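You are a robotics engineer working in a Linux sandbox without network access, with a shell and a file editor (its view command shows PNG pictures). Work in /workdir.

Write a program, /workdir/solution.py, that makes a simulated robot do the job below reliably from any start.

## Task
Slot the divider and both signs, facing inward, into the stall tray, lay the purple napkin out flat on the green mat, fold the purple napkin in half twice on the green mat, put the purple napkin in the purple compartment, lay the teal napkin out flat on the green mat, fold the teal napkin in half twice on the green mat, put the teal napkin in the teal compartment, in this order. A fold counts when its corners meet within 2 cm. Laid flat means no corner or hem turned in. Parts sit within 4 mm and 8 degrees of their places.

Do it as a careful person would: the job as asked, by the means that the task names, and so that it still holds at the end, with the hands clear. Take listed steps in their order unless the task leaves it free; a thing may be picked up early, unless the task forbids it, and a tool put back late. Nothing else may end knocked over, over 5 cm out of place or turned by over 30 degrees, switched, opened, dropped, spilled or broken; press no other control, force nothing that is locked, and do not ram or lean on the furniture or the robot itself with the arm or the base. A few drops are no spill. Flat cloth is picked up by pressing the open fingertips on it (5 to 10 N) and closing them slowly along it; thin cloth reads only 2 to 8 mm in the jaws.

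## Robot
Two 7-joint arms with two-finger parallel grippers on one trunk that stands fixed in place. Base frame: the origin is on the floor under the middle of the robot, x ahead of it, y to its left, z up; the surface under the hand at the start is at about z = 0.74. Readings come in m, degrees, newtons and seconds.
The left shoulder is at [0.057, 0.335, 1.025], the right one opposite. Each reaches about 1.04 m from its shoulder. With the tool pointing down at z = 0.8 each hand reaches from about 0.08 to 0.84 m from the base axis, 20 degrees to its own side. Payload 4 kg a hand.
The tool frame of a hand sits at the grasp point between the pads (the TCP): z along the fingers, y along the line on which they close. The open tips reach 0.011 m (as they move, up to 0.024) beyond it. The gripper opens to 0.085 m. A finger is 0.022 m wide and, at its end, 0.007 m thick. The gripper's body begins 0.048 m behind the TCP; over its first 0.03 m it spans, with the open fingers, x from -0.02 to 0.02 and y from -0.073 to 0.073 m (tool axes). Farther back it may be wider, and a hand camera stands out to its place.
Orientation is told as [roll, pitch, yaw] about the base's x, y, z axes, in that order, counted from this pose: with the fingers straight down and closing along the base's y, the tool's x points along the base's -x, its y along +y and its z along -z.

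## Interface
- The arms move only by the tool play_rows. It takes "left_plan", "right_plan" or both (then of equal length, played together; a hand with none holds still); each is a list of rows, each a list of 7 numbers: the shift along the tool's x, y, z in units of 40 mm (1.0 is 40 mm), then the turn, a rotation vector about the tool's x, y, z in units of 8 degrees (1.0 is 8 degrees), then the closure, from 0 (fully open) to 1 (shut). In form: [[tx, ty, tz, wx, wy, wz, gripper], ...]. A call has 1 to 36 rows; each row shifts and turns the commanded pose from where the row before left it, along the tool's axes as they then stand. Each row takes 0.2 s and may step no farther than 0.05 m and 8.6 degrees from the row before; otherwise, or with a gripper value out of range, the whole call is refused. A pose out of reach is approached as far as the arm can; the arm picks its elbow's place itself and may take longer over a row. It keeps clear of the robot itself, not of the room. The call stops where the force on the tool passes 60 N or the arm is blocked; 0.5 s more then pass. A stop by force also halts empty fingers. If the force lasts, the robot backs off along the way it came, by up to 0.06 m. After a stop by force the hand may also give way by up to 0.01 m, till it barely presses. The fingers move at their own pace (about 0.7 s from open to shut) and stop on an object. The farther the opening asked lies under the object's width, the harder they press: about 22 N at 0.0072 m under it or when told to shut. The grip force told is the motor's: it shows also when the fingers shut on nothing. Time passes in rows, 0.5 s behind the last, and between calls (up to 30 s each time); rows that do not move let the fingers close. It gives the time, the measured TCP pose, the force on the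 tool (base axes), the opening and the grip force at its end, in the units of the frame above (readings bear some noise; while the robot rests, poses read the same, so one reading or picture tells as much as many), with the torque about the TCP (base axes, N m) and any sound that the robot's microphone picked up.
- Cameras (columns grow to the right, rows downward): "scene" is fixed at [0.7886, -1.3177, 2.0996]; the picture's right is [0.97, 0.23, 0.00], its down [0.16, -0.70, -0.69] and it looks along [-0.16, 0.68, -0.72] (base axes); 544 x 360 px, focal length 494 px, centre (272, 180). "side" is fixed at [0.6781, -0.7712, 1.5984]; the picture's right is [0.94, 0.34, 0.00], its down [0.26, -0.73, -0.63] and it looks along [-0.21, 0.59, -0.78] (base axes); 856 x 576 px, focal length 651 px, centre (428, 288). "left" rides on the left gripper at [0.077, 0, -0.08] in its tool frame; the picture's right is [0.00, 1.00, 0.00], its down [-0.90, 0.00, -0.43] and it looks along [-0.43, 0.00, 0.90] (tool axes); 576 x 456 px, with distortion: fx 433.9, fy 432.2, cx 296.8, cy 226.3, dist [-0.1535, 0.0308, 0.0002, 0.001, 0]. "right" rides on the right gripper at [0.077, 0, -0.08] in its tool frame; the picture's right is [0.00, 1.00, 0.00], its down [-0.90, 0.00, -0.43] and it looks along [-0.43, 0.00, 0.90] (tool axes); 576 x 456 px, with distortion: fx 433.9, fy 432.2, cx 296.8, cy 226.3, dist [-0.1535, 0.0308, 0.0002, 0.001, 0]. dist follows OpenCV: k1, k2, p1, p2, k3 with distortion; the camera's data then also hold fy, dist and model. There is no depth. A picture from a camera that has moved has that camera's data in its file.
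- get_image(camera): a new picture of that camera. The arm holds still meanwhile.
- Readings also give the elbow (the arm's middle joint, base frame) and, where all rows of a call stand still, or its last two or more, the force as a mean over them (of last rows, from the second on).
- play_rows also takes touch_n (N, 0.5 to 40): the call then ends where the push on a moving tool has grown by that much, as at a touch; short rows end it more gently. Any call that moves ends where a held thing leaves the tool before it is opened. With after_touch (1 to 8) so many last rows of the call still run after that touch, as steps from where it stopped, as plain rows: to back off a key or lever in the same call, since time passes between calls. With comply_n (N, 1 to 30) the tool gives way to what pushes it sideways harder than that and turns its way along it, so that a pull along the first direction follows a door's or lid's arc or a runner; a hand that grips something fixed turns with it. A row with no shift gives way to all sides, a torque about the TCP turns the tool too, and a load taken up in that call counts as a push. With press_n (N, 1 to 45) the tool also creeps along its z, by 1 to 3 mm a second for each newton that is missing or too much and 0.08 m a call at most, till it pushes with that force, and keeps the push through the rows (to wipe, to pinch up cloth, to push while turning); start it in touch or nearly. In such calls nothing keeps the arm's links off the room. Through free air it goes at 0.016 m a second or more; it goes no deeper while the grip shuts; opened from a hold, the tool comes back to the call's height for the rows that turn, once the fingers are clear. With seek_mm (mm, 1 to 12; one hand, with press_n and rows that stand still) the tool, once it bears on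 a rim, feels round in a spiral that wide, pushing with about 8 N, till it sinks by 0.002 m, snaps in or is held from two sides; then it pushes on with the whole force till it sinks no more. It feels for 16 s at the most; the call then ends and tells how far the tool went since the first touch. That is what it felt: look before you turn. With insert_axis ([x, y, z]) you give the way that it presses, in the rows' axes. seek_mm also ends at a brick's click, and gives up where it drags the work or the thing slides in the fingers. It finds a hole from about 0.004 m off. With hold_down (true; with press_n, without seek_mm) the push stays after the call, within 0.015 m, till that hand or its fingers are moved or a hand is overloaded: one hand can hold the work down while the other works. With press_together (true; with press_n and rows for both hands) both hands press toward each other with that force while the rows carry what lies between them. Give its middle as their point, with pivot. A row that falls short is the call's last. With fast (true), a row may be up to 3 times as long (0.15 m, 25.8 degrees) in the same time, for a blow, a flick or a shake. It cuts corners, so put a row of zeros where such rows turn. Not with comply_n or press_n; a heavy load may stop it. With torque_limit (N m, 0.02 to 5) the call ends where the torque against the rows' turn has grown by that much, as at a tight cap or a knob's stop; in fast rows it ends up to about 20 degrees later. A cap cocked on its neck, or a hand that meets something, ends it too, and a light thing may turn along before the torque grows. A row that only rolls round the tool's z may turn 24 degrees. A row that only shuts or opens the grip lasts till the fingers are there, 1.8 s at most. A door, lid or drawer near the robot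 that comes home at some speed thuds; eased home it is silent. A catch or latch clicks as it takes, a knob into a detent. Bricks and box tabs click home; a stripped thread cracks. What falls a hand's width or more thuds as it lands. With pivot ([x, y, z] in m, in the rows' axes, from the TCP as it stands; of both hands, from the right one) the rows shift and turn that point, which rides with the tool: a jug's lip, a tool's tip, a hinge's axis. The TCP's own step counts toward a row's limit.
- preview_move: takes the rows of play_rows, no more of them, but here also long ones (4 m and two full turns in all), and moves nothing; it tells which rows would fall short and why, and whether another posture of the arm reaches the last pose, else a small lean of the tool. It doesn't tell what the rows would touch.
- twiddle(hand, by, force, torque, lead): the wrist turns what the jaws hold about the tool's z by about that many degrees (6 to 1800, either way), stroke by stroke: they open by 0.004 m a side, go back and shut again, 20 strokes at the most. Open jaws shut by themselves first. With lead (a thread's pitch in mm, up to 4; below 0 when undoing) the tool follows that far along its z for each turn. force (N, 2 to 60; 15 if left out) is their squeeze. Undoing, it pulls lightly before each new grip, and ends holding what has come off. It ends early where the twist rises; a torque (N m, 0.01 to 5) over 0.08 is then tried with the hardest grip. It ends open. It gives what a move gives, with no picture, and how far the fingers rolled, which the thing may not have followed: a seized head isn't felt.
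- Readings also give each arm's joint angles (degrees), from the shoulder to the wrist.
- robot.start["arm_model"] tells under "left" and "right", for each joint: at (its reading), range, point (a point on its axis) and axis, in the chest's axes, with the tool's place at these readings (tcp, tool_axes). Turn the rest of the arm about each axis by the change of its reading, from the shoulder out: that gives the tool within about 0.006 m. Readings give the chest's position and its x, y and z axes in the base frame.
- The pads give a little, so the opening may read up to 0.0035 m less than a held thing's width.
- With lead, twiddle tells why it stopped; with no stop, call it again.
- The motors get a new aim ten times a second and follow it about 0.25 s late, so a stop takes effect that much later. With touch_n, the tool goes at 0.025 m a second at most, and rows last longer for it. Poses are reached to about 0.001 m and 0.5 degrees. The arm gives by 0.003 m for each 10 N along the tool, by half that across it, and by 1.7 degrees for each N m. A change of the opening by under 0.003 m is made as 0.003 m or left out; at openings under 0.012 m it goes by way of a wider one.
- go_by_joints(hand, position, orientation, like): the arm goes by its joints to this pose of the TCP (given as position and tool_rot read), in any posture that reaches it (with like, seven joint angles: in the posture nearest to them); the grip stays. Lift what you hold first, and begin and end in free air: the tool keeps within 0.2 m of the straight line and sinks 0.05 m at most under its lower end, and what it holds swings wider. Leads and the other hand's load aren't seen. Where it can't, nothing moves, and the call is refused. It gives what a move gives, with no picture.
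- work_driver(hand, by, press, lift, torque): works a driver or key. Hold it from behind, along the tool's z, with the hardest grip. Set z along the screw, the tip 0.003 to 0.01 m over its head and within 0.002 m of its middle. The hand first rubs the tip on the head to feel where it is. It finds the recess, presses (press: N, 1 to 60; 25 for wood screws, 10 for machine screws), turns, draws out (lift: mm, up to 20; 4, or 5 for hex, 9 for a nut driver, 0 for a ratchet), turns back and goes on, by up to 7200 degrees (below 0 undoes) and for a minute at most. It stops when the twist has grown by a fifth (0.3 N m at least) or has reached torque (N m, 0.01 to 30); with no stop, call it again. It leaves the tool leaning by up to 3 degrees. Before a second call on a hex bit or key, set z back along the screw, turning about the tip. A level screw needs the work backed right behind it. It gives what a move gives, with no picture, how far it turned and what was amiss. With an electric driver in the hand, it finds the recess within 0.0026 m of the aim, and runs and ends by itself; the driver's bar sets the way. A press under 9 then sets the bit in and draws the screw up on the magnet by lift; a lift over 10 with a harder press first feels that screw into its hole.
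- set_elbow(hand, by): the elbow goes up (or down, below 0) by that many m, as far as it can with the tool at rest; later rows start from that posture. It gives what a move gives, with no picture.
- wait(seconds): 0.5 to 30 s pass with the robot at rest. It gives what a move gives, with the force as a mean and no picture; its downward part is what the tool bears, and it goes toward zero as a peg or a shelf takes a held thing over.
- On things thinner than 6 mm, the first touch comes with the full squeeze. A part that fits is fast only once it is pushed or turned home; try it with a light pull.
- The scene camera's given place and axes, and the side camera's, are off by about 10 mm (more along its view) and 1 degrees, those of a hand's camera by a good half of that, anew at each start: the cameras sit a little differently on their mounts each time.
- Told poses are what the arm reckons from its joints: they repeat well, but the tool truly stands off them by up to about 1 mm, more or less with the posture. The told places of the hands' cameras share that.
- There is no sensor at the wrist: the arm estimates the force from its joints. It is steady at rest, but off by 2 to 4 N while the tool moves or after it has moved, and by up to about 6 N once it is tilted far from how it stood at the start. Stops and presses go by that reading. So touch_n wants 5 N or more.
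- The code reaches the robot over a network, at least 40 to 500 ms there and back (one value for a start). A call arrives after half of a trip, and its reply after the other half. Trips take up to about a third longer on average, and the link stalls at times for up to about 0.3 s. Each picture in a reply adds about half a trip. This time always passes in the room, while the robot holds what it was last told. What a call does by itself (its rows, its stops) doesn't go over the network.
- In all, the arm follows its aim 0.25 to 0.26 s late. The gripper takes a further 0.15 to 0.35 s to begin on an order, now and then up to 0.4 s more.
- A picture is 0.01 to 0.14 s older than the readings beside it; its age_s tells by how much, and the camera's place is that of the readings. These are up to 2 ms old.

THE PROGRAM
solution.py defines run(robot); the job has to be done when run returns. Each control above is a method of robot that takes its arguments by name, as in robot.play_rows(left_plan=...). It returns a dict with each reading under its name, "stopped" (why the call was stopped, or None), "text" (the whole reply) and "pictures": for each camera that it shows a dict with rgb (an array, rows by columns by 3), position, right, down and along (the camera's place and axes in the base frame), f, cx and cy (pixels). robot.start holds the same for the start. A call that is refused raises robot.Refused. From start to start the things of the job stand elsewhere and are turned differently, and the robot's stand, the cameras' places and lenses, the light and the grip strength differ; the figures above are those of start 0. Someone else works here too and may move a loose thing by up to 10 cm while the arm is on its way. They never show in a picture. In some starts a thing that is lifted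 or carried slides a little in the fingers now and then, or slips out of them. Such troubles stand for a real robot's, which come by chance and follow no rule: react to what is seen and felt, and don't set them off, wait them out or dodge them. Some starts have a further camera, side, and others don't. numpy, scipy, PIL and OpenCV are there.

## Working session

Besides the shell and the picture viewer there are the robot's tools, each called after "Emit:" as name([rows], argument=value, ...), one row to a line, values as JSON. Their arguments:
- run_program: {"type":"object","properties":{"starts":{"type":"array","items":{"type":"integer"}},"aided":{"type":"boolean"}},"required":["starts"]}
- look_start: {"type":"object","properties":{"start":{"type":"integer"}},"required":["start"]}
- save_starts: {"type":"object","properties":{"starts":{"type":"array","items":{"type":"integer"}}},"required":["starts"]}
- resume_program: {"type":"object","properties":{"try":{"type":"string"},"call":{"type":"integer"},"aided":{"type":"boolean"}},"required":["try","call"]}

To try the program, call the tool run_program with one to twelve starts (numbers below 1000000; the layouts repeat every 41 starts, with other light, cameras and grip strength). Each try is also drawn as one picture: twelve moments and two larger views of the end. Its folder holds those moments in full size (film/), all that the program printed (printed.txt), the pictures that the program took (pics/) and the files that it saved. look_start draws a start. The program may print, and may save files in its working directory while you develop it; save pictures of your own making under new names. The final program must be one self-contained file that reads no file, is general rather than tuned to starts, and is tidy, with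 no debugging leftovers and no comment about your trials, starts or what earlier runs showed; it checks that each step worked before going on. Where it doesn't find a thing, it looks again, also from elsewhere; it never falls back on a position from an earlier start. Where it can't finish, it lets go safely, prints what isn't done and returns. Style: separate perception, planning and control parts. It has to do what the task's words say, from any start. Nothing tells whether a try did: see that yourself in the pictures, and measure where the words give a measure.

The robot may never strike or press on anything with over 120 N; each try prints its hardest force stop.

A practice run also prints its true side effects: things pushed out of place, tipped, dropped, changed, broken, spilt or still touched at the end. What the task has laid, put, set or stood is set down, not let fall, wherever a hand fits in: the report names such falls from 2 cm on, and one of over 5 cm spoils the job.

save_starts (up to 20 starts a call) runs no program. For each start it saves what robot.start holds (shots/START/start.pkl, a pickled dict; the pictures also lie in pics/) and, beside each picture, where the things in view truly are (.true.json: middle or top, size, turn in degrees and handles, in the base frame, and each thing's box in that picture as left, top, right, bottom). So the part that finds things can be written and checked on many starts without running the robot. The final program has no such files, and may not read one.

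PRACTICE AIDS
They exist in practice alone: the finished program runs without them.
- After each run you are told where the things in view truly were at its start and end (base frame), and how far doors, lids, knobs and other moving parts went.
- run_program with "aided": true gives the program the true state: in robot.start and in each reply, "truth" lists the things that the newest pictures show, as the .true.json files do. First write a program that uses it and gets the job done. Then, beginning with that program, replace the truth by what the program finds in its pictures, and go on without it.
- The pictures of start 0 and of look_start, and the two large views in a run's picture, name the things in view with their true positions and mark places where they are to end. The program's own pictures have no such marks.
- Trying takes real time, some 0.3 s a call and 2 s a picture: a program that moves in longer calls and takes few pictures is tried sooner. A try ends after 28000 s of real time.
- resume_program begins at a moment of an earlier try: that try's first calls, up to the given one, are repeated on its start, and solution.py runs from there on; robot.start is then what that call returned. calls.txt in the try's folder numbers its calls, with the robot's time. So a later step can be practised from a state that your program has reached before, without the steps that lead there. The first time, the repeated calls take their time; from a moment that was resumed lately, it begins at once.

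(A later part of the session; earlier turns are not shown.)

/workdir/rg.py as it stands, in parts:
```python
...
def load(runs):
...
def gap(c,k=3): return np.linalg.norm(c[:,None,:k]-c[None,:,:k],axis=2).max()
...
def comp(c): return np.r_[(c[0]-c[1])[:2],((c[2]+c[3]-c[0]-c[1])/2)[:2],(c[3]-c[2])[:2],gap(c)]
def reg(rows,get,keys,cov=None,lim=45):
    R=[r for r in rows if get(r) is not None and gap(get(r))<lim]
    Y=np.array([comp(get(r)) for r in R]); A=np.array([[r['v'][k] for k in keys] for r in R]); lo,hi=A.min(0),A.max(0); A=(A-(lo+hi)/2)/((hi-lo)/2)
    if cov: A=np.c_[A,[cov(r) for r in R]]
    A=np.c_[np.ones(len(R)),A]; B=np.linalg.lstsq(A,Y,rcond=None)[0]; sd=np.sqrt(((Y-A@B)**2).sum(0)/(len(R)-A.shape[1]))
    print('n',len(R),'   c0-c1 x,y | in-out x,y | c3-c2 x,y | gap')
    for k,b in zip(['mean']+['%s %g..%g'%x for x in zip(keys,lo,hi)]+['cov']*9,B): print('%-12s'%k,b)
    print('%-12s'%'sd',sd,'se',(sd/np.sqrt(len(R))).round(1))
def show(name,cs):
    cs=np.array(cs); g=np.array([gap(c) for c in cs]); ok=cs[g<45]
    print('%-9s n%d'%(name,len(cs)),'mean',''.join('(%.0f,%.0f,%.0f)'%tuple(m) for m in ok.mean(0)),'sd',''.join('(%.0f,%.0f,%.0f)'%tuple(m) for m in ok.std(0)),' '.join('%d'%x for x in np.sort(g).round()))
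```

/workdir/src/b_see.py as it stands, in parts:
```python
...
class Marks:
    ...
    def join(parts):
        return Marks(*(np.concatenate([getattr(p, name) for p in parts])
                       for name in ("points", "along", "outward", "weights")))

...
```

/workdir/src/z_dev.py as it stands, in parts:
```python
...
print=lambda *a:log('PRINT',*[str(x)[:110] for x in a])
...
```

Emit:
run_program(starts=[1,2,3,4,5,6,7,8,13,15,18,37], aided=true)

```text
start 1: the program ran to its end; ended at 381 s after 158 calls; force stops 0; side effects: none; picture: runs/043_start1/film.png
truly, at the start (base frame, m): plywood divider middle [0.662, -0.141, 0.767], turned -115.0 degrees; stall sign middle [0.643, -0.079, 0.776], turned -115.0 degrees; stall sign middle [0.602, -0.166, 0.776], turned -115.0 degrees; purple napkin middle [0.37, 0.29, 0.74], its own corners [[0.23, 0.43, 0.74], [0.23, 0.15, 0.74], [0.51, 0.15, 0.74], [0.51, 0.43, 0.74]], 100% lying open; green mat top [0.4, -0.035, 0.74], turned -90.0 degrees; purple compartment top [0.33, -0.37, 0.745], turned -90.0 degrees; teal napkin middle [0.67, 0.29, 0.74], its own corners [[0.53, 0.43, 0.74], [0.53, 0.15, 0.74], [0.81, 0.15, 0.74], [0.81, 0.43, 0.74]], 100% lying open; teal compartment top [0.521, -0.37, 0.745], turned -90.0 degrees; sign block middle [0.642, -0.132, 0.75], turned -115.0 degrees; stall tray middle [0.435, -0.37, 0.757], turned -90.0 degrees
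truly, at the end (base frame, m): plywood divider middle [0.662, -0.141, 0.767], turned -115.0 degrees; stall sign middle [0.643, -0.079, 0.776], turned -115.0 degrees; stall sign middle [0.602, -0.166, 0.776], turned -115.0 degrees; purple napkin middle [0.343, -0.382, 0.749], its own corners [[0.273, -0.327, 0.747], [0.272, -0.324, 0.745], [0.273, -0.319, 0.745], [0.277, -0.322, 0.746]], 23% lying open; green mat top [0.4, -0.035, 0.74], turned -90.0 degrees; purple compartment top [0.331, -0.37, 0.745], turned -90.0 degrees; teal napkin middle [0.536, -0.381, 0.749], its own corners [[0.473, -0.32, 0.746], [0.468, -0.319, 0.745], [0.47, -0.314, 0.745], [0.476, -0.32, 0.746]], 22% lying open; teal compartment top [0.522, -0.37, 0.745], turned -90.0 degrees; stall tray middle [0.435, -0.37, 0.757], turned -90.0 degrees

start 2: the program ran to its end; ended at 375 s after 176 calls; force stops 0; side effects: none; picture: runs/043_start2/film.png
truly, at the start (base frame, m): plywood divider middle [0.657, -0.111, 0.767], turned -81.0 degrees; stall sign middle [0.606, -0.07, 0.776], turned -81.0 degrees; stall sign middle [0.62, -0.165, 0.776], turned -81.0 degrees; purple napkin middle [0.37, 0.29, 0.74], its own corners [[0.23, 0.43, 0.74], [0.23, 0.15, 0.74], [0.51, 0.15, 0.74], [0.51, 0.43, 0.74]], 100% lying open; green mat top [0.4, -0.035, 0.74], turned -90.0 degrees; purple compartment top [0.331, -0.37, 0.745], turned -90.0 degrees; teal napkin middle [0.67, 0.29, 0.74], its own corners [[0.53, 0.43, 0.74], [0.53, 0.15, 0.74], [0.81, 0.15, 0.74], [0.81, 0.43, 0.74]], 100% lying open; teal compartment top [0.522, -0.37, 0.745], turned -90.0 degrees; stall tray middle [0.435, -0.37, 0.757], turned -90.0 degrees; sign block middle [0.635, -0.115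, 0.75], turned -81.0 degrees
truly, at the end (base frame, m): plywood divider middle [0.657, -0.111, 0.767], turned -81.0 degrees; stall sign middle [0.606, -0.07, 0.776], turned -81.0 degrees; stall sign middle [0.62, -0.165, 0.776], turned -81.0 degrees; purple napkin middle [0.338, -0.379, 0.751], its own corners [[0.276, -0.333, 0.745], [0.288, -0.328, 0.746], [0.273, -0.321, 0.745], [0.274, -0.329, 0.748]], 20% lying open; purple compartment top [0.331, -0.37, 0.745], turned -90.0 degrees; teal napkin middle [0.535, -0.389, 0.749], its own corners [[0.477, -0.327, 0.747], [0.467, -0.33, 0.745], [0.471, -0.322, 0.746], [0.484, -0.321, 0.746]], 22% lying open; teal compartment top [0.522, -0.37, 0.745], turned -90.0 degrees; stall tray middle [0.435, -0.37, 0.757], turned -90.0 degrees

start 3: the program ran to its end; ended at 372 s after 166 calls; force stops 0; side effects: none; picture: runs/043_start3/film.png
truly, at the start (base frame, m): plywood divider middle [0.665, -0.106, 0.767], turned -82.0 degrees; stall sign middle [0.614, -0.065, 0.776], turned -82.0 degrees; stall sign middle [0.628, -0.16, 0.776], turned -82.0 degrees; purple napkin middle [0.37, 0.29, 0.74], its own corners [[0.23, 0.43, 0.74], [0.23, 0.15, 0.74], [0.51, 0.15, 0.74], [0.51, 0.43, 0.74]], 100% lying open; green mat top [0.4, -0.035, 0.74], turned -90.0 degrees; purple compartment top [0.331, -0.37, 0.745], turned -90.0 degrees; teal napkin middle [0.67, 0.29, 0.74], its own corners [[0.53, 0.43, 0.74], [0.53, 0.15, 0.74], [0.81, 0.15, 0.74], [0.81, 0.43, 0.74]], 100% lying open; teal compartment top [0.522, -0.37, 0.745], turned -90.0 degrees; stall tray middle [0.435, -0.37, 0.757], turned -90.0 degrees; sign block middle [0.643, -0.109, 0.75], turned -82.0 degrees
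truly, at the end (base frame, m): plywood divider middle [0.665, -0.106, 0.767], turned -82.0 degrees; stall sign middle [0.614, -0.065, 0.776], turned -82.0 degrees; stall sign middle [0.628, -0.16, 0.776], turned -82.0 degrees; purple napkin middle [0.346, -0.379, 0.75], its own corners [[0.29, -0.319, 0.768], [0.285, -0.319, 0.745], [0.29, -0.314, 0.757], [0.292, -0.32, 0.758]], 21% lying open; green mat top [0.4, -0.035, 0.74], turned -90.0 degrees; purple compartment top [0.331, -0.37, 0.745], turned -90.0 degrees; teal napkin middle [0.537, -0.388, 0.75], its own corners [[0.48, -0.321, 0.747], [0.474, -0.321, 0.745], [0.474, -0.317, 0.746], [0.482, -0.322, 0.746]], 23% lying open; teal compartment top [0.522, -0.37, 0.745], turned -90.0 degrees; stall tray middle [0.435, -0.37, 0.757], turned -90.0 degrees

start 4: the program ran to its end; ended at 421 s after 178 calls; force stops 0; side effects: none; picture: runs/043_start4/film.png
truly, at the start (base frame, m): plywood divider middle [0.662, 0.003, 0.767], turned -88.0 degrees; stall sign middle [0.617, 0.05, 0.776], turned -88.0 degrees; stall sign middle [0.619, -0.046, 0.776], turned -88.0 degrees; purple napkin middle [0.37, 0.39, 0.74], its own corners [[0.23, 0.53, 0.74], [0.23, 0.25, 0.74], [0.51, 0.25, 0.74], [0.51, 0.53, 0.74]], 100% lying open; green mat top [0.4, 0.065, 0.74], turned -90.0 degrees; purple compartment top [0.33, -0.27, 0.745], turned -90.0 degrees; teal napkin middle [0.67, 0.39, 0.74], its own corners [[0.53, 0.53, 0.74], [0.53, 0.25, 0.74], [0.81, 0.25, 0.74], [0.81, 0.53, 0.74]], 100% lying open; teal compartment top [0.521, -0.27, 0.745], turned -90.0 degrees; sign block middle [0.64, 0.003, 0.75], turned -88.0 degrees; stall tray middle [0.435, -0.27, 0.757], turned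 -90.0 degrees
truly, at the end (base frame, m): plywood divider middle [0.662, 0.003, 0.767], turned -88.0 degrees; stall sign middle [0.617, 0.05, 0.776], turned -88.0 degrees; stall sign middle [0.619, -0.046, 0.776], turned -88.0 degrees; purple napkin middle [0.344, -0.269, 0.756], its own corners [[0.292, -0.213, 0.746], [0.295, -0.213, 0.745], [0.299, -0.191, 0.745], [0.319, -0.187, 0.746]], 21% lying open; green mat top [0.4, 0.065, 0.74], turned -90.0 degrees; purple compartment top [0.33, -0.27, 0.745], turned -90.0 degrees; teal napkin middle [0.533, -0.279, 0.751], its own corners [[0.466, -0.221, 0.761], [0.48, -0.222, 0.746], [0.473, -0.216, 0.751], [0.479, -0.215, 0.748]], 22% lying open; teal compartment top [0.521, -0.27, 0.745], turned -90.0 degrees; stall tray middle [0.435, -0.27, 0.757], turned -90.0 degrees

start 5: the program ran to its end; ended at 342 s after 158 calls; force stops 0; side effects: none; picture: runs/043_start5/film.png
truly, at the start (base frame, m): plywood divider middle [0.711, -0.045, 0.767], turned -85.0 degrees; stall sign middle [0.663, -0.002, 0.776], turned -85.0 degrees; stall sign middle [0.671, -0.097, 0.776], turned -85.0 degrees; purple napkin middle [0.42, 0.34, 0.74], its own corners [[0.28, 0.48, 0.74], [0.28, 0.2, 0.74], [0.56, 0.2, 0.74], [0.56, 0.48, 0.74]], 100% lying open; green mat top [0.45, 0.015, 0.74], turned -90.0 degrees; purple compartment top [0.38, -0.32, 0.745], turned -90.0 degrees; teal napkin middle [0.72, 0.34, 0.74], its own corners [[0.58, 0.48, 0.74], [0.58, 0.2, 0.74], [0.86, 0.2, 0.74], [0.86, 0.48, 0.74]], 100% lying open; teal compartment top [0.571, -0.32, 0.745], turned -90.0 degrees; sign block middle [0.689, -0.047, 0.75], turned -85.0 degrees; stall tray middle [0.485, -0.32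, 0.757], turned -90.0 degrees
truly, at the end (base frame, m): plywood divider middle [0.711, -0.045, 0.767], turned -85.0 degrees; stall sign middle [0.663, -0.002, 0.776], turned -85.0 degrees; stall sign middle [0.671, -0.097, 0.776], turned -85.0 degrees; purple napkin middle [0.398, -0.333, 0.751], its own corners [[0.341, -0.265, 0.746], [0.348, -0.264, 0.745], [0.336, -0.267, 0.746], [0.35, -0.262, 0.746]], 22% lying open; green mat top [0.45, 0.015, 0.74], turned -90.0 degrees; purple compartment top [0.381, -0.32, 0.745], turned -90.0 degrees; teal napkin middle [0.577, -0.331, 0.751], its own corners [[0.506, -0.282, 0.747], [0.511, -0.284, 0.745], [0.504, -0.28, 0.746], [0.508, -0.284, 0.746]], 21% lying open; teal compartment top [0.572, -0.32, 0.745], turned -90.0 degrees; stall tray middle [0.485, -0.32, 0.757], turned -90.0 degrees

start 6: the program ran to its end; ended at 380 s after 175 calls; force stops 0; side effects: none; picture: runs/043_start6/film.png
truly, at the start (base frame, m): plywood divider middle [0.662, -0.104, 0.767], turned -91.0 degrees; stall sign middle [0.619, -0.055, 0.776], turned -91.0 degrees; stall sign middle [0.617, -0.151, 0.776], turned -91.0 degrees; purple napkin middle [0.37, 0.29, 0.74], its own corners [[0.23, 0.43, 0.74], [0.23, 0.15, 0.74], [0.51, 0.15, 0.74], [0.51, 0.43, 0.74]], 100% lying open; green mat top [0.4, -0.035, 0.74], turned -90.0 degrees; purple compartment top [0.331, -0.37, 0.745], turned -90.0 degrees; teal napkin middle [0.67, 0.29, 0.74], its own corners [[0.53, 0.43, 0.74], [0.53, 0.15, 0.74], [0.81, 0.15, 0.74], [0.81, 0.43, 0.74]], 100% lying open; teal compartment top [0.522, -0.37, 0.745], turned -90.0 degrees; stall tray middle [0.435, -0.37, 0.757], turned -90.0 degrees; sign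 block middle [0.64, -0.103, 0.75], turned -91.0 degrees
truly, at the end (base frame, m): plywood divider middle [0.662, -0.104, 0.767], turned -91.0 degrees; stall sign middle [0.619, -0.055, 0.776], turned -91.0 degrees; stall sign middle [0.617, -0.151, 0.776], turned -91.0 degrees; purple napkin middle [0.337, -0.377, 0.752], its own corners [[0.269, -0.326, 0.748], [0.281, -0.325, 0.745], [0.275, -0.325, 0.745], [0.276, -0.325, 0.745]], 20% lying open; green mat top [0.4, -0.035, 0.74], turned -90.0 degrees; purple compartment top [0.331, -0.37, 0.745], turned -90.0 degrees; teal napkin middle [0.538, -0.382, 0.75], its own corners [[0.476, -0.321, 0.758], [0.481, -0.326, 0.745], [0.481, -0.314, 0.751], [0.487, -0.315, 0.753]], 22% lying open; teal compartment top [0.522, -0.37, 0.745], turned -90.0 degrees; stall tray middle [0.435, -0.37, 0.757], turned -90.0 degrees

start 7: the program ran to its end; ended at 404 s after 166 calls; force stops 0; side effects: none; picture: runs/043_start7/film.png
truly, at the start (base frame, m): plywood divider middle [0.657, -0.096, 0.767], turned -82.0 degrees; stall sign middle [0.607, -0.054, 0.776], turned -82.0 degrees; stall sign middle [0.62, -0.149, 0.776], turned -82.0 degrees; purple napkin middle [0.37, 0.29, 0.74], its own corners [[0.23, 0.43, 0.74], [0.23, 0.15, 0.74], [0.51, 0.15, 0.74], [0.51, 0.43, 0.74]], 100% lying open; green mat top [0.4, -0.035, 0.74], turned -90.0 degrees; purple compartment top [0.33, -0.37, 0.745], turned -90.0 degrees; teal napkin middle [0.67, 0.29, 0.74], its own corners [[0.53, 0.43, 0.74], [0.53, 0.15, 0.74], [0.81, 0.15, 0.74], [0.81, 0.43, 0.74]], 100% lying open; teal compartment top [0.521, -0.37, 0.745], turned -90.0 degrees; sign block middle [0.635, -0.099, 0.75],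 turned -82.0 degrees; stall tray middle [0.435, -0.37, 0.757], turned -90.0 degrees
truly, at the end (base frame, m): plywood divider middle [0.657, -0.096, 0.767], turned -82.0 degrees; stall sign middle [0.607, -0.054, 0.776], turned -82.0 degrees; stall sign middle [0.62, -0.149, 0.776], turned -82.0 degrees; purple napkin middle [0.346, -0.381, 0.751], its own corners [[0.285, -0.328, 0.77], [0.294, -0.323, 0.745], [0.284, -0.319, 0.752], [0.296, -0.322, 0.749]], 21% lying open; green mat top [0.4, -0.035, 0.74], turned -90.0 degrees; purple compartment top [0.331, -0.37, 0.745], turned -90.0 degrees; teal napkin middle [0.533, -0.382, 0.751], its own corners [[0.476, -0.317, 0.747], [0.475, -0.32, 0.745], [0.478, -0.311, 0.745], [0.486, -0.314, 0.746]], 20% lying open; teal compartment top [0.522, -0.37, 0.745], turned -90.0 degrees; stall tray middle [0.435, -0.37, 0.757], turned -90.0 degrees

start 8: the program ran to its end; ended at 356 s after 174 calls; force stops 0; side effects: none; picture: runs/043_start8/film.png
truly, at the start (base frame, m): plywood divider middle [0.715, -0.056, 0.767], turned -96.0 degrees; stall sign middle [0.676, -0.003, 0.776], turned -96.0 degrees; stall sign middle [0.666, -0.099, 0.776], turned -96.0 degrees; purple napkin middle [0.42, 0.34, 0.74], its own corners [[0.28, 0.48, 0.74], [0.28, 0.2, 0.74], [0.56, 0.2, 0.74], [0.56, 0.48, 0.74]], 100% lying open; green mat top [0.45, 0.015, 0.74], turned -90.0 degrees; purple compartment top [0.381, -0.32, 0.745], turned -90.0 degrees; teal napkin middle [0.72, 0.34, 0.74], its own corners [[0.58, 0.48, 0.74], [0.58, 0.2, 0.74], [0.86, 0.2, 0.74], [0.86, 0.48, 0.74]], 100% lying open; teal compartment top [0.572, -0.32, 0.745], turned -90.0 degrees; stall tray middle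 [0.485, -0.32, 0.757], turned -90.0 degrees; sign block middle [0.693, -0.054, 0.75], turned -96.0 degrees
truly, at the end (base frame, m): plywood divider middle [0.715, -0.056, 0.767], turned -96.0 degrees; stall sign middle [0.676, -0.003, 0.776], turned -96.0 degrees; stall sign middle [0.666, -0.099, 0.776], turned -96.0 degrees; purple napkin middle [0.397, -0.327, 0.75], its own corners [[0.351, -0.259, 0.763], [0.34, -0.267, 0.746], [0.346, -0.258, 0.753], [0.354, -0.26, 0.759]], 20% lying open; green mat top [0.45, 0.015, 0.74], turned -90.0 degrees; purple compartment top [0.381, -0.32, 0.745], turned -90.0 degrees; teal napkin middle [0.586, -0.332, 0.751], its own corners [[0.531, -0.265, 0.759], [0.536, -0.275, 0.745], [0.531, -0.264, 0.745], [0.535, -0.269, 0.753]], 20% lying open; teal compartment top [0.572, -0.32, 0.745], turned -90.0 degrees; stall tray middle [0.485, -0.32, 0.757], turned -90.0 degrees

start 13: the program ran to its end; ended at 359 s after 168 calls; force stops 0; side effects: none; picture: runs/043_start13/film.png
truly, at the start (base frame, m): plywood divider middle [0.667, -0.008, 0.767], turned -96.0 degrees; stall sign middle [0.628, 0.044, 0.776], turned -96.0 degrees; stall sign middle [0.619, -0.051, 0.776], turned -96.0 degrees; purple napkin middle [0.37, 0.39, 0.74], its own corners [[0.23, 0.53, 0.74], [0.23, 0.25, 0.74], [0.51, 0.25, 0.74], [0.51, 0.53, 0.74]], 100% lying open; green mat top [0.4, 0.065, 0.74], turned -90.0 degrees; purple compartment top [0.33, -0.27, 0.745], turned -90.0 degrees; teal napkin middle [0.67, 0.39, 0.74], its own corners [[0.53, 0.53, 0.74], [0.53, 0.25, 0.74], [0.81, 0.25, 0.74], [0.81, 0.53, 0.74]], 100% lying open; teal compartment top [0.521, -0.27, 0.745], turned -90.0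 degrees; stall tray middle [0.435, -0.27, 0.757], turned -90.0 degrees; sign block middle [0.645, -0.006, 0.75], turned -96.0 degrees
truly, at the end (base frame, m): plywood divider middle [0.667, -0.008, 0.767], turned -96.0 degrees; stall sign middle [0.628, 0.044, 0.776], turned -96.0 degrees; stall sign middle [0.619, -0.051, 0.776], turned -96.0 degrees; purple napkin middle [0.338, -0.279, 0.75], its own corners [[0.271, -0.229, 0.751], [0.288, -0.224, 0.745], [0.28, -0.219, 0.745], [0.278, -0.224, 0.751]], 20% lying open; green mat top [0.4, 0.065, 0.74], turned -90.0 degrees; purple compartment top [0.33, -0.27, 0.745], turned -90.0 degrees; teal napkin middle [0.537, -0.284, 0.749], its own corners [[0.477, -0.222, 0.747], [0.466, -0.225, 0.745], [0.473, -0.218, 0.746], [0.488, -0.217, 0.746]], 22% lying open; teal compartment top [0.521, -0.27, 0.745], turned -90.0 degrees; stall tray middle [0.435, -0.27, 0.757], turned -90.0 degrees

start 15: the program ran to its end; ended at 397 s after 182 calls; force stops 0; side effects: none; picture: runs/043_start15/film.png
truly, at the start (base frame, m): plywood divider middle [0.663, -0.05, 0.767], turned -104.0 degrees; stall sign middle [0.631, 0.007, 0.776], turned -104.0 degrees; stall sign middle [0.609, -0.087, 0.776], turned -104.0 degrees; purple napkin middle [0.37, 0.34, 0.74], its own corners [[0.23, 0.48, 0.74], [0.23, 0.2, 0.74], [0.51, 0.2, 0.74], [0.51, 0.48, 0.74]], 100% lying open; green mat top [0.4, 0.015, 0.74], turned -90.0 degrees; purple compartment top [0.331, -0.32, 0.745], turned -90.0 degrees; teal napkin middle [0.67, 0.34, 0.74], its own corners [[0.53, 0.48, 0.74], [0.53, 0.2, 0.74], [0.81, 0.2, 0.74], [0.81, 0.48, 0.74]], 100% lying open; teal compartment top [0.522, -0.32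, 0.745], turned -90.0 degrees; sign block middle [0.641, -0.045, 0.75], turned -104.0 degrees; stall tray middle [0.435, -0.32, 0.757], turned -90.0 degrees
truly, at the end (base frame, m): plywood divider middle [0.663, -0.05, 0.767], turned -104.0 degrees; stall sign middle [0.631, 0.007, 0.776], turned -104.0 degrees; stall sign middle [0.609, -0.087, 0.776], turned -104.0 degrees; purple napkin middle [0.342, -0.33, 0.75], its own corners [[0.283, -0.271, 0.756], [0.284, -0.274, 0.745], [0.284, -0.267, 0.756], [0.291, -0.268, 0.745]], 21% lying open; green mat top [0.4, 0.015, 0.74], turned -90.0 degrees; purple compartment top [0.331, -0.32, 0.745], turned -90.0 degrees; teal napkin middle [0.527, -0.321, 0.752], its own corners [[0.46, -0.275, 0.745], [0.471, -0.275, 0.745], [0.469, -0.257, 0.75], [0.464, -0.267, 0.75]], 21% lying open; teal compartment top [0.522, -0.32, 0.745], turned -90.0 degrees; stall tray middle [0.435, -0.32, 0.757], turned -90.0 degrees

start 18: the program ran to its end; ended at 277 s after 129 calls; force stops 0; side effects: none; picture: runs/043_start18/film.png
truly, at the start (base frame, m): plywood divider middle [0.712, 0.155, 0.767], turned -90.0 degrees; stall sign middle [0.668, 0.203, 0.776], turned -90.0 degrees; stall sign middle [0.668, 0.107, 0.776], turned -90.0 degrees; purple napkin middle [0.42, 0.54, 0.74], its own corners [[0.28, 0.68, 0.74], [0.28, 0.4, 0.74], [0.56, 0.4, 0.74], [0.56, 0.68, 0.74]], 100% lying open; green mat top [0.45, 0.215, 0.74], turned -90.0 degrees; purple compartment top [0.381, -0.12, 0.745], turned -90.0 degrees; teal napkin middle [0.72, 0.54, 0.74], its own corners [[0.58, 0.68, 0.74], [0.58, 0.4, 0.74], [0.86, 0.4, 0.74], [0.86, 0.68, 0.74]], 100% lying open; teal compartment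 top [0.572, -0.12, 0.745], turned -90.0 degrees; stall tray middle [0.485, -0.12, 0.757], turned -90.0 degrees
truly, at the end (base frame, m): plywood divider middle [0.712, 0.155, 0.767], turned -90.0 degrees; stall sign middle [0.668, 0.203, 0.776], turned -90.0 degrees; stall sign middle [0.668, 0.107, 0.776], turned -90.0 degrees; purple napkin middle [0.396, -0.132, 0.749], its own corners [[0.338, -0.069, 0.747], [0.333, -0.072, 0.745], [0.329, -0.071, 0.746], [0.335, -0.069, 0.746]], 21% lying open; green mat top [0.45, 0.215, 0.74], turned -90.0 degrees; purple compartment top [0.381, -0.12, 0.745], turned -90.0 degrees; teal napkin middle [0.452, 0.198, 0.747], its own corners [[0.455, 0.313, 0.74], [0.365, 0.075, 0.741], [0.509, 0.065, 0.74], [0.476, 0.283, 0.743]], 45% lying open; teal compartment top [0.572, -0.12, 0.745], turned -90.0 degrees

start 37: the program ran to its end; ended at 385 s after 166 calls; force stops 0; side effects: none; picture: runs/043_start37/film.png
truly, at the start (base frame, m): plywood divider middle [0.662, -0.095, 0.767], turned -90.0 degrees; stall sign middle [0.618, -0.047, 0.776], turned -90.0 degrees; stall sign middle [0.618, -0.143, 0.776], turned -90.0 degrees; purple napkin middle [0.37, 0.29, 0.74], its own corners [[0.23, 0.43, 0.74], [0.23, 0.15, 0.74], [0.51, 0.15, 0.74], [0.51, 0.43, 0.74]], 100% lying open; green mat top [0.4, -0.035, 0.74], turned -90.0 degrees; purple compartment top [0.331, -0.37, 0.745], turned -90.0 degrees; teal napkin middle [0.67, 0.29, 0.74], its own corners [[0.53, 0.43, 0.74], [0.53, 0.15, 0.74], [0.81, 0.15, 0.74], [0.81, 0.43, 0.74]], 100% lying open; teal compartment top [0.522, -0.37, 0.745], turned -90.0 degrees; stall tray middle [0.435, -0.37, 0.757], turned -90.0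 degrees; sign block middle [0.64, -0.095, 0.75], turned -90.0 degrees
truly, at the end (base frame, m): plywood divider middle [0.662, -0.095, 0.767], turned -90.0 degrees; stall sign middle [0.618, -0.047, 0.776], turned -90.0 degrees; stall sign middle [0.618, -0.143, 0.776], turned -90.0 degrees; purple napkin middle [0.339, -0.383, 0.75], its own corners [[0.278, -0.323, 0.761], [0.277, -0.328, 0.745], [0.272, -0.329, 0.752], [0.281, -0.328, 0.752]], 21% lying open; green mat top [0.4, -0.035, 0.74], turned -90.0 degrees; purple compartment top [0.331, -0.37, 0.745], turned -90.0 degrees; teal napkin middle [0.528, -0.377, 0.751], its own corners [[0.46, -0.321, 0.747], [0.466, -0.32, 0.745], [0.46, -0.312, 0.746], [0.468, -0.311, 0.746]], 24% lying open; teal compartment top [0.522, -0.37, 0.745], turned -90.0 degrees; stall tray middle [0.435, -0.37, 0.757], turned -90.0 degrees
```

```bash
cd /workdir; python - <<'EOF'
from rg import *
R=load(['043'])
for r in R: print(r['n'][3:],' '.join('%s%g'%kv for kv in r['v'].items()),'|',*['%d'%gap(c) for c in r['mat'][:1]],'|',' '.join('%d/%d'%(gap(c),gap(c,2)) for c in r['tray']),r['seen'][-len(r['tray']):],r['note'])
R=[r for r in R if r['tray']]
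show('F2',[r['mat'][0] for r in R]); show('stow',[r['tray'][0] for r in R]); show('end',[r['tray'][-1] for r in R])
reg(R,lambda r:r['mat'][0],['fy','fr','fp'])
reg(R,lambda r:r['tray'][0] if r['tray'] else None,['sy','sr','sp','sl','sd','si'],cov=lambda r:comp(r['mat'][0])[:1])
EOF
grep -A25 "PUT_AWAY purple" runs/043_start18/log.txt | cut -c1-170
```

```text
s1p fy0 fr3 fp0 sy-4 sr10 sp0 sl12 sd34 si58 | 10 | 8/8 ['10'] 
s1t fy0 fr3 fp1.2 sy-12 sr0 sp0 sl25 sd40 si58 | 7 | 7/7 ['9'] 
s13p fy0 fr10 fp1.2 sy-12 sr10 sp5 sl25 sd40 si58 | 14 | 11/11 18/16 ['11', '3'] 
s13t fy-5 fr3 fp1.2 sy-4 sr0 sp0 sl12 sd40 si66 | 13 | 22/22 ['10'] 
s15p fy-5 fr3 fp0 sy-12 sr10 sp0 sl25 sd40 si66 | 5 | 12/12 13/8 ['15', '5'] 
s15t fy-5 fr3 fp1.2 sy-4 sr10 sp5 sl25 sd34 si58 | 10 | 45/45 32/32 19/18 ['42', '33', '11'] 
s18p fy-5 fr10 fp0 sy-4 sr0 sp5 sl12 sd40 si58 | 7 | 8/8 ['9'] 
s18t fy0 fr3 fp0 sy-4 sr10 sp5 sl12 sd40 si58 | |  [] PRINT Stopped: the teal napkin has slipped out of the fingers. Not don
s2p fy-5 fr3 fp0 sy-4 sr10 sp5 sl25 sd40 si66 | 7 | 16/16 15/15 ['19', '9'] 
s2t fy-5 fr10 fp1.2 sy-12 sr10 sp5 sl12 sd34 si66 | 11 | 18/18 ['11'] 
s3p fy0 fr3 fp1.2 sy-12 sr10 sp0 sl12 sd34 si66 | 7 | 8/8 24/6 ['13', '3'] 
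s3t fy-5 fr3 fp0 sy-12 sr0 sp5 sl25 sd34 si58 | 10 | 8/8 ['10'] 
s37p fy-5 fr10 fp1.2 sy-4 sr10 sp0 sl25 sd34 si66 | 9 | 19/19 16/9 ['19', '5'] 
s37t fy0 fr10 fp0 sy-12 sr10 sp0 sl25 sd34 si58 | 10 | 12/12 ['11'] 
s4p fy-5 fr3 fp0 sy-12 sr0 sp0 sl12 sd34 si58 | 10 | 35/35 ['40'] TROUBLE the purple napkin's corners do not meet
s4t fy0 fr10 fp0 sy-4 sr0 sp0 sl12 sd34 si66 | 12 | 12/12 19/13 ['16', '1'] 
s5p fy-5 fr10 fp1.2 sy-12 sr0 sp5 sl12 sd34 si58 | 13 | 13/13 ['3'] 
s5t fy-5 fr10 fp1.2 sy-4 sr10 sp0 sl12 sd40 si58 | 3 | 6/6 ['4'] 
s6p fy0 fr10 fp1.2 sy-4 sr0 sp0 sl25 sd40 si58 | 15 | 22/21 11/11 ['15', '6'] 
s6t fy0 fr3 fp1.2 sy-4 sr0 sp5 sl25 sd34 si66 | 14 | 19/19 14/12 ['12', '9'] 
s7p fy0 fr10 fp0 sy-4 sr0 sp5 sl25 sd34 si66 | 10 | 11/11 26/11 ['14', '8'] 
s7t fy-5 fr10 fp0 sy-12 sr0 sp0 sl25 sd40 si66 | 8 | 11/11 ['9'] 
s8p fy0 fr3 fp1.2 sy-12 sr0 sp5 sl12 sd40 si66 | 10 | 16/16 21/14 ['18', '5'] 
s8t fy0 fr10 fp0 sy-12 sr10 sp5 sl12 sd40 si66 | 8 | 16/16 17/10 ['12', '7'] 
F2        n23 mean (-2,-2,2)(1,-1,0)(-1,2,1)(2,1,1) sd (3,2,0)(4,2,0)(2,3,0)(2,2,0) 4 6 7 8 8 8 8 8 10 10 10 10 11 11 11 11 12 12 13 14 14 14 16
stow      n23 mean (-1,-3,7)(-1,-3,5)(-2,3,6)(5,3,6) sd (3,3,0)(5,3,0)(3,3,1)(4,3,0) 7 7 8 8 8 9 11 11 11 12 13 13 14 16 17 17 18 19 20 22 22 35 45
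end       n23 mean (-2,-2,12)(0,-3,5)(-2,3,8)(4,2,9) sd (3,3,8)(5,3,0)(2,3,4)(4,3,4) 7 7 8 8 8 11 11 12 13 14 15 15 17 17 18 18 19 20 22 22 24 27 35
n 23    c0-c1 x,y | in-out x,y | c3-c2 x,y | gap
mean         [-2.2 -0.7  1.1  3.5  2.1 -0.9 10.2]
fy -5..0     [-1.6 -1.5  0.4  1.1 -1.8 -1.7  0.8]
fr 3..10     [-2.5 -0.7 -1.4 -1.   0.2  1.1  0.3]
fp 0..1.2    [2.1 0.7 0.8 0.3 0.4 0.2 0.9]
sd           [5.4 2.9 2.7 2.3 3.8 3.9 2.8] se [1.1 0.6 0.6 0.5 0.8 0.8 0.6]
n 22    c0-c1 x,y | in-out x,y | c3-c2 x,y | gap
mean         [ 1.8  0.1  3.2  5.2  7.4 -0.7 14.1]
sy -12..-4   [-1.  -1.  -1.3 -1.4 -0.3  1.1 -0.2]
sr 0..10     [ 0.1 -0.1 -0.9 -0.3 -1.7 -0.6 -1.6]
sp 0..5      [ 0.8  0.4 -0.7 -0.7 -1.4 -1.5 -0.7]
sl 12..25    [ 0.1 -1.  -0.  -0.5  0.1  0.1 -0.6]
sd 34..40    [-1.  -0.1 -0.7 -0.6 -3.  -2.5 -0.7]
si 58..66    [0.3 0.4 1.3 0.7 0.8 1.  1.3]
cov          [ 1.   0.2  0.2 -0.1  0.2 -0.   0. ]
sd           [3.6 3.9 4.1 5.4 4.9 4.3 7.7] se [0.8 0.8 0.9 1.2 1.  0.9 1.6]
[195] PUT_AWAY purple fy=-5 fr=10 fp=0 sy=-4 sr=0 sp=5 sl=12 sd=40 si=58
[201]    fit_napkin 095_le [-0.1 -0.3 -0.1] 
[219]    fit_napkin 103_le [-0.8 -0.6 -0.1] 
[237]    fit_napkin 111_le [-0.8 -0.3 -0. ] 
[237] LAY_OUT teal fy=0 fr=3 fp=0 sy=-4 sr=10 sp=5 sl=12 sd=40 si=58
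[239]    mid -0.5
[243]    mid 0.8
[255]    pinch [0.002, 0.0016]
[258] FOLD_ONCE teal fy=0 fr=3 fp=0 sy=-4 sr=10 sp=5 sl=12 sd=40 si=58
[258] PRINT Stopped: the teal napkin has slipped out of the fingers. Not done: fold the teal napkin in half; fold the teal
[277] END real 1056
```

```bash
cd /workdir && ls && wc -l src/* && cat build.sh
```

```text
an1.py
build.sh
cal1.py
cal2.py
cal3.py
cl.py
cl.sh
colstat.py
dl.py
dl2.py
dv.py
ex1.py
ex10.py
ex11.py
ex12.py
ex13.py
ex14.py
ex15.py
ex16.py
ex17.py
ex18.py
ex2.py
ex3.py
ex4.py
ex5.py
ex6.py
ex7.py
ex8.py
ex9.py
fk.py
good_035.py
last.sh
lib0.py
meas1.py
mont.py
pics
pl.sh
pp.sh
r2.py
reach.py
rg.py
runs
shots
show.sh
solution.py
sq.py
src
src_038
st.py
st2.py
start0
stat1.py
summ.py
t_blk.py
t_cal.py
t_draw.py
t_eo.py
t_f5.py
t_face.py
t_ff.py
t_ff2.py
t_ff3.py
t_ff4.py
t_fit.py
t_h.py
t_obj.py
t_pk.py
t_pk2.py
t_rem.py
t_s.py
v
v25.py
v26.py
v27.py
v28.py
v29.py
v30.py
v31.py
v32.py
v33.py
v34.py
v36.py
v38.py
v39.py
v40.py
v41.py
v42.py
v43.py
var.py
vc.py
vis0.py
vx.py
zm.py
   147 src/a_head.py
   648 src/b_see.py
   476 src/c_plan.py
   176 src/d_control.py
   545 src/e_job.py
   110 src/z_dev.py
  2102 total
cd /workdir; cat src/[a-e]_*.py > solution.py
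[ "$1" = dev ] && cat src/z_dev.py ${2:-var.py} >> solution.py
python -m pyflakes solution.py 2>/dev/null; python -c "import solution"
```

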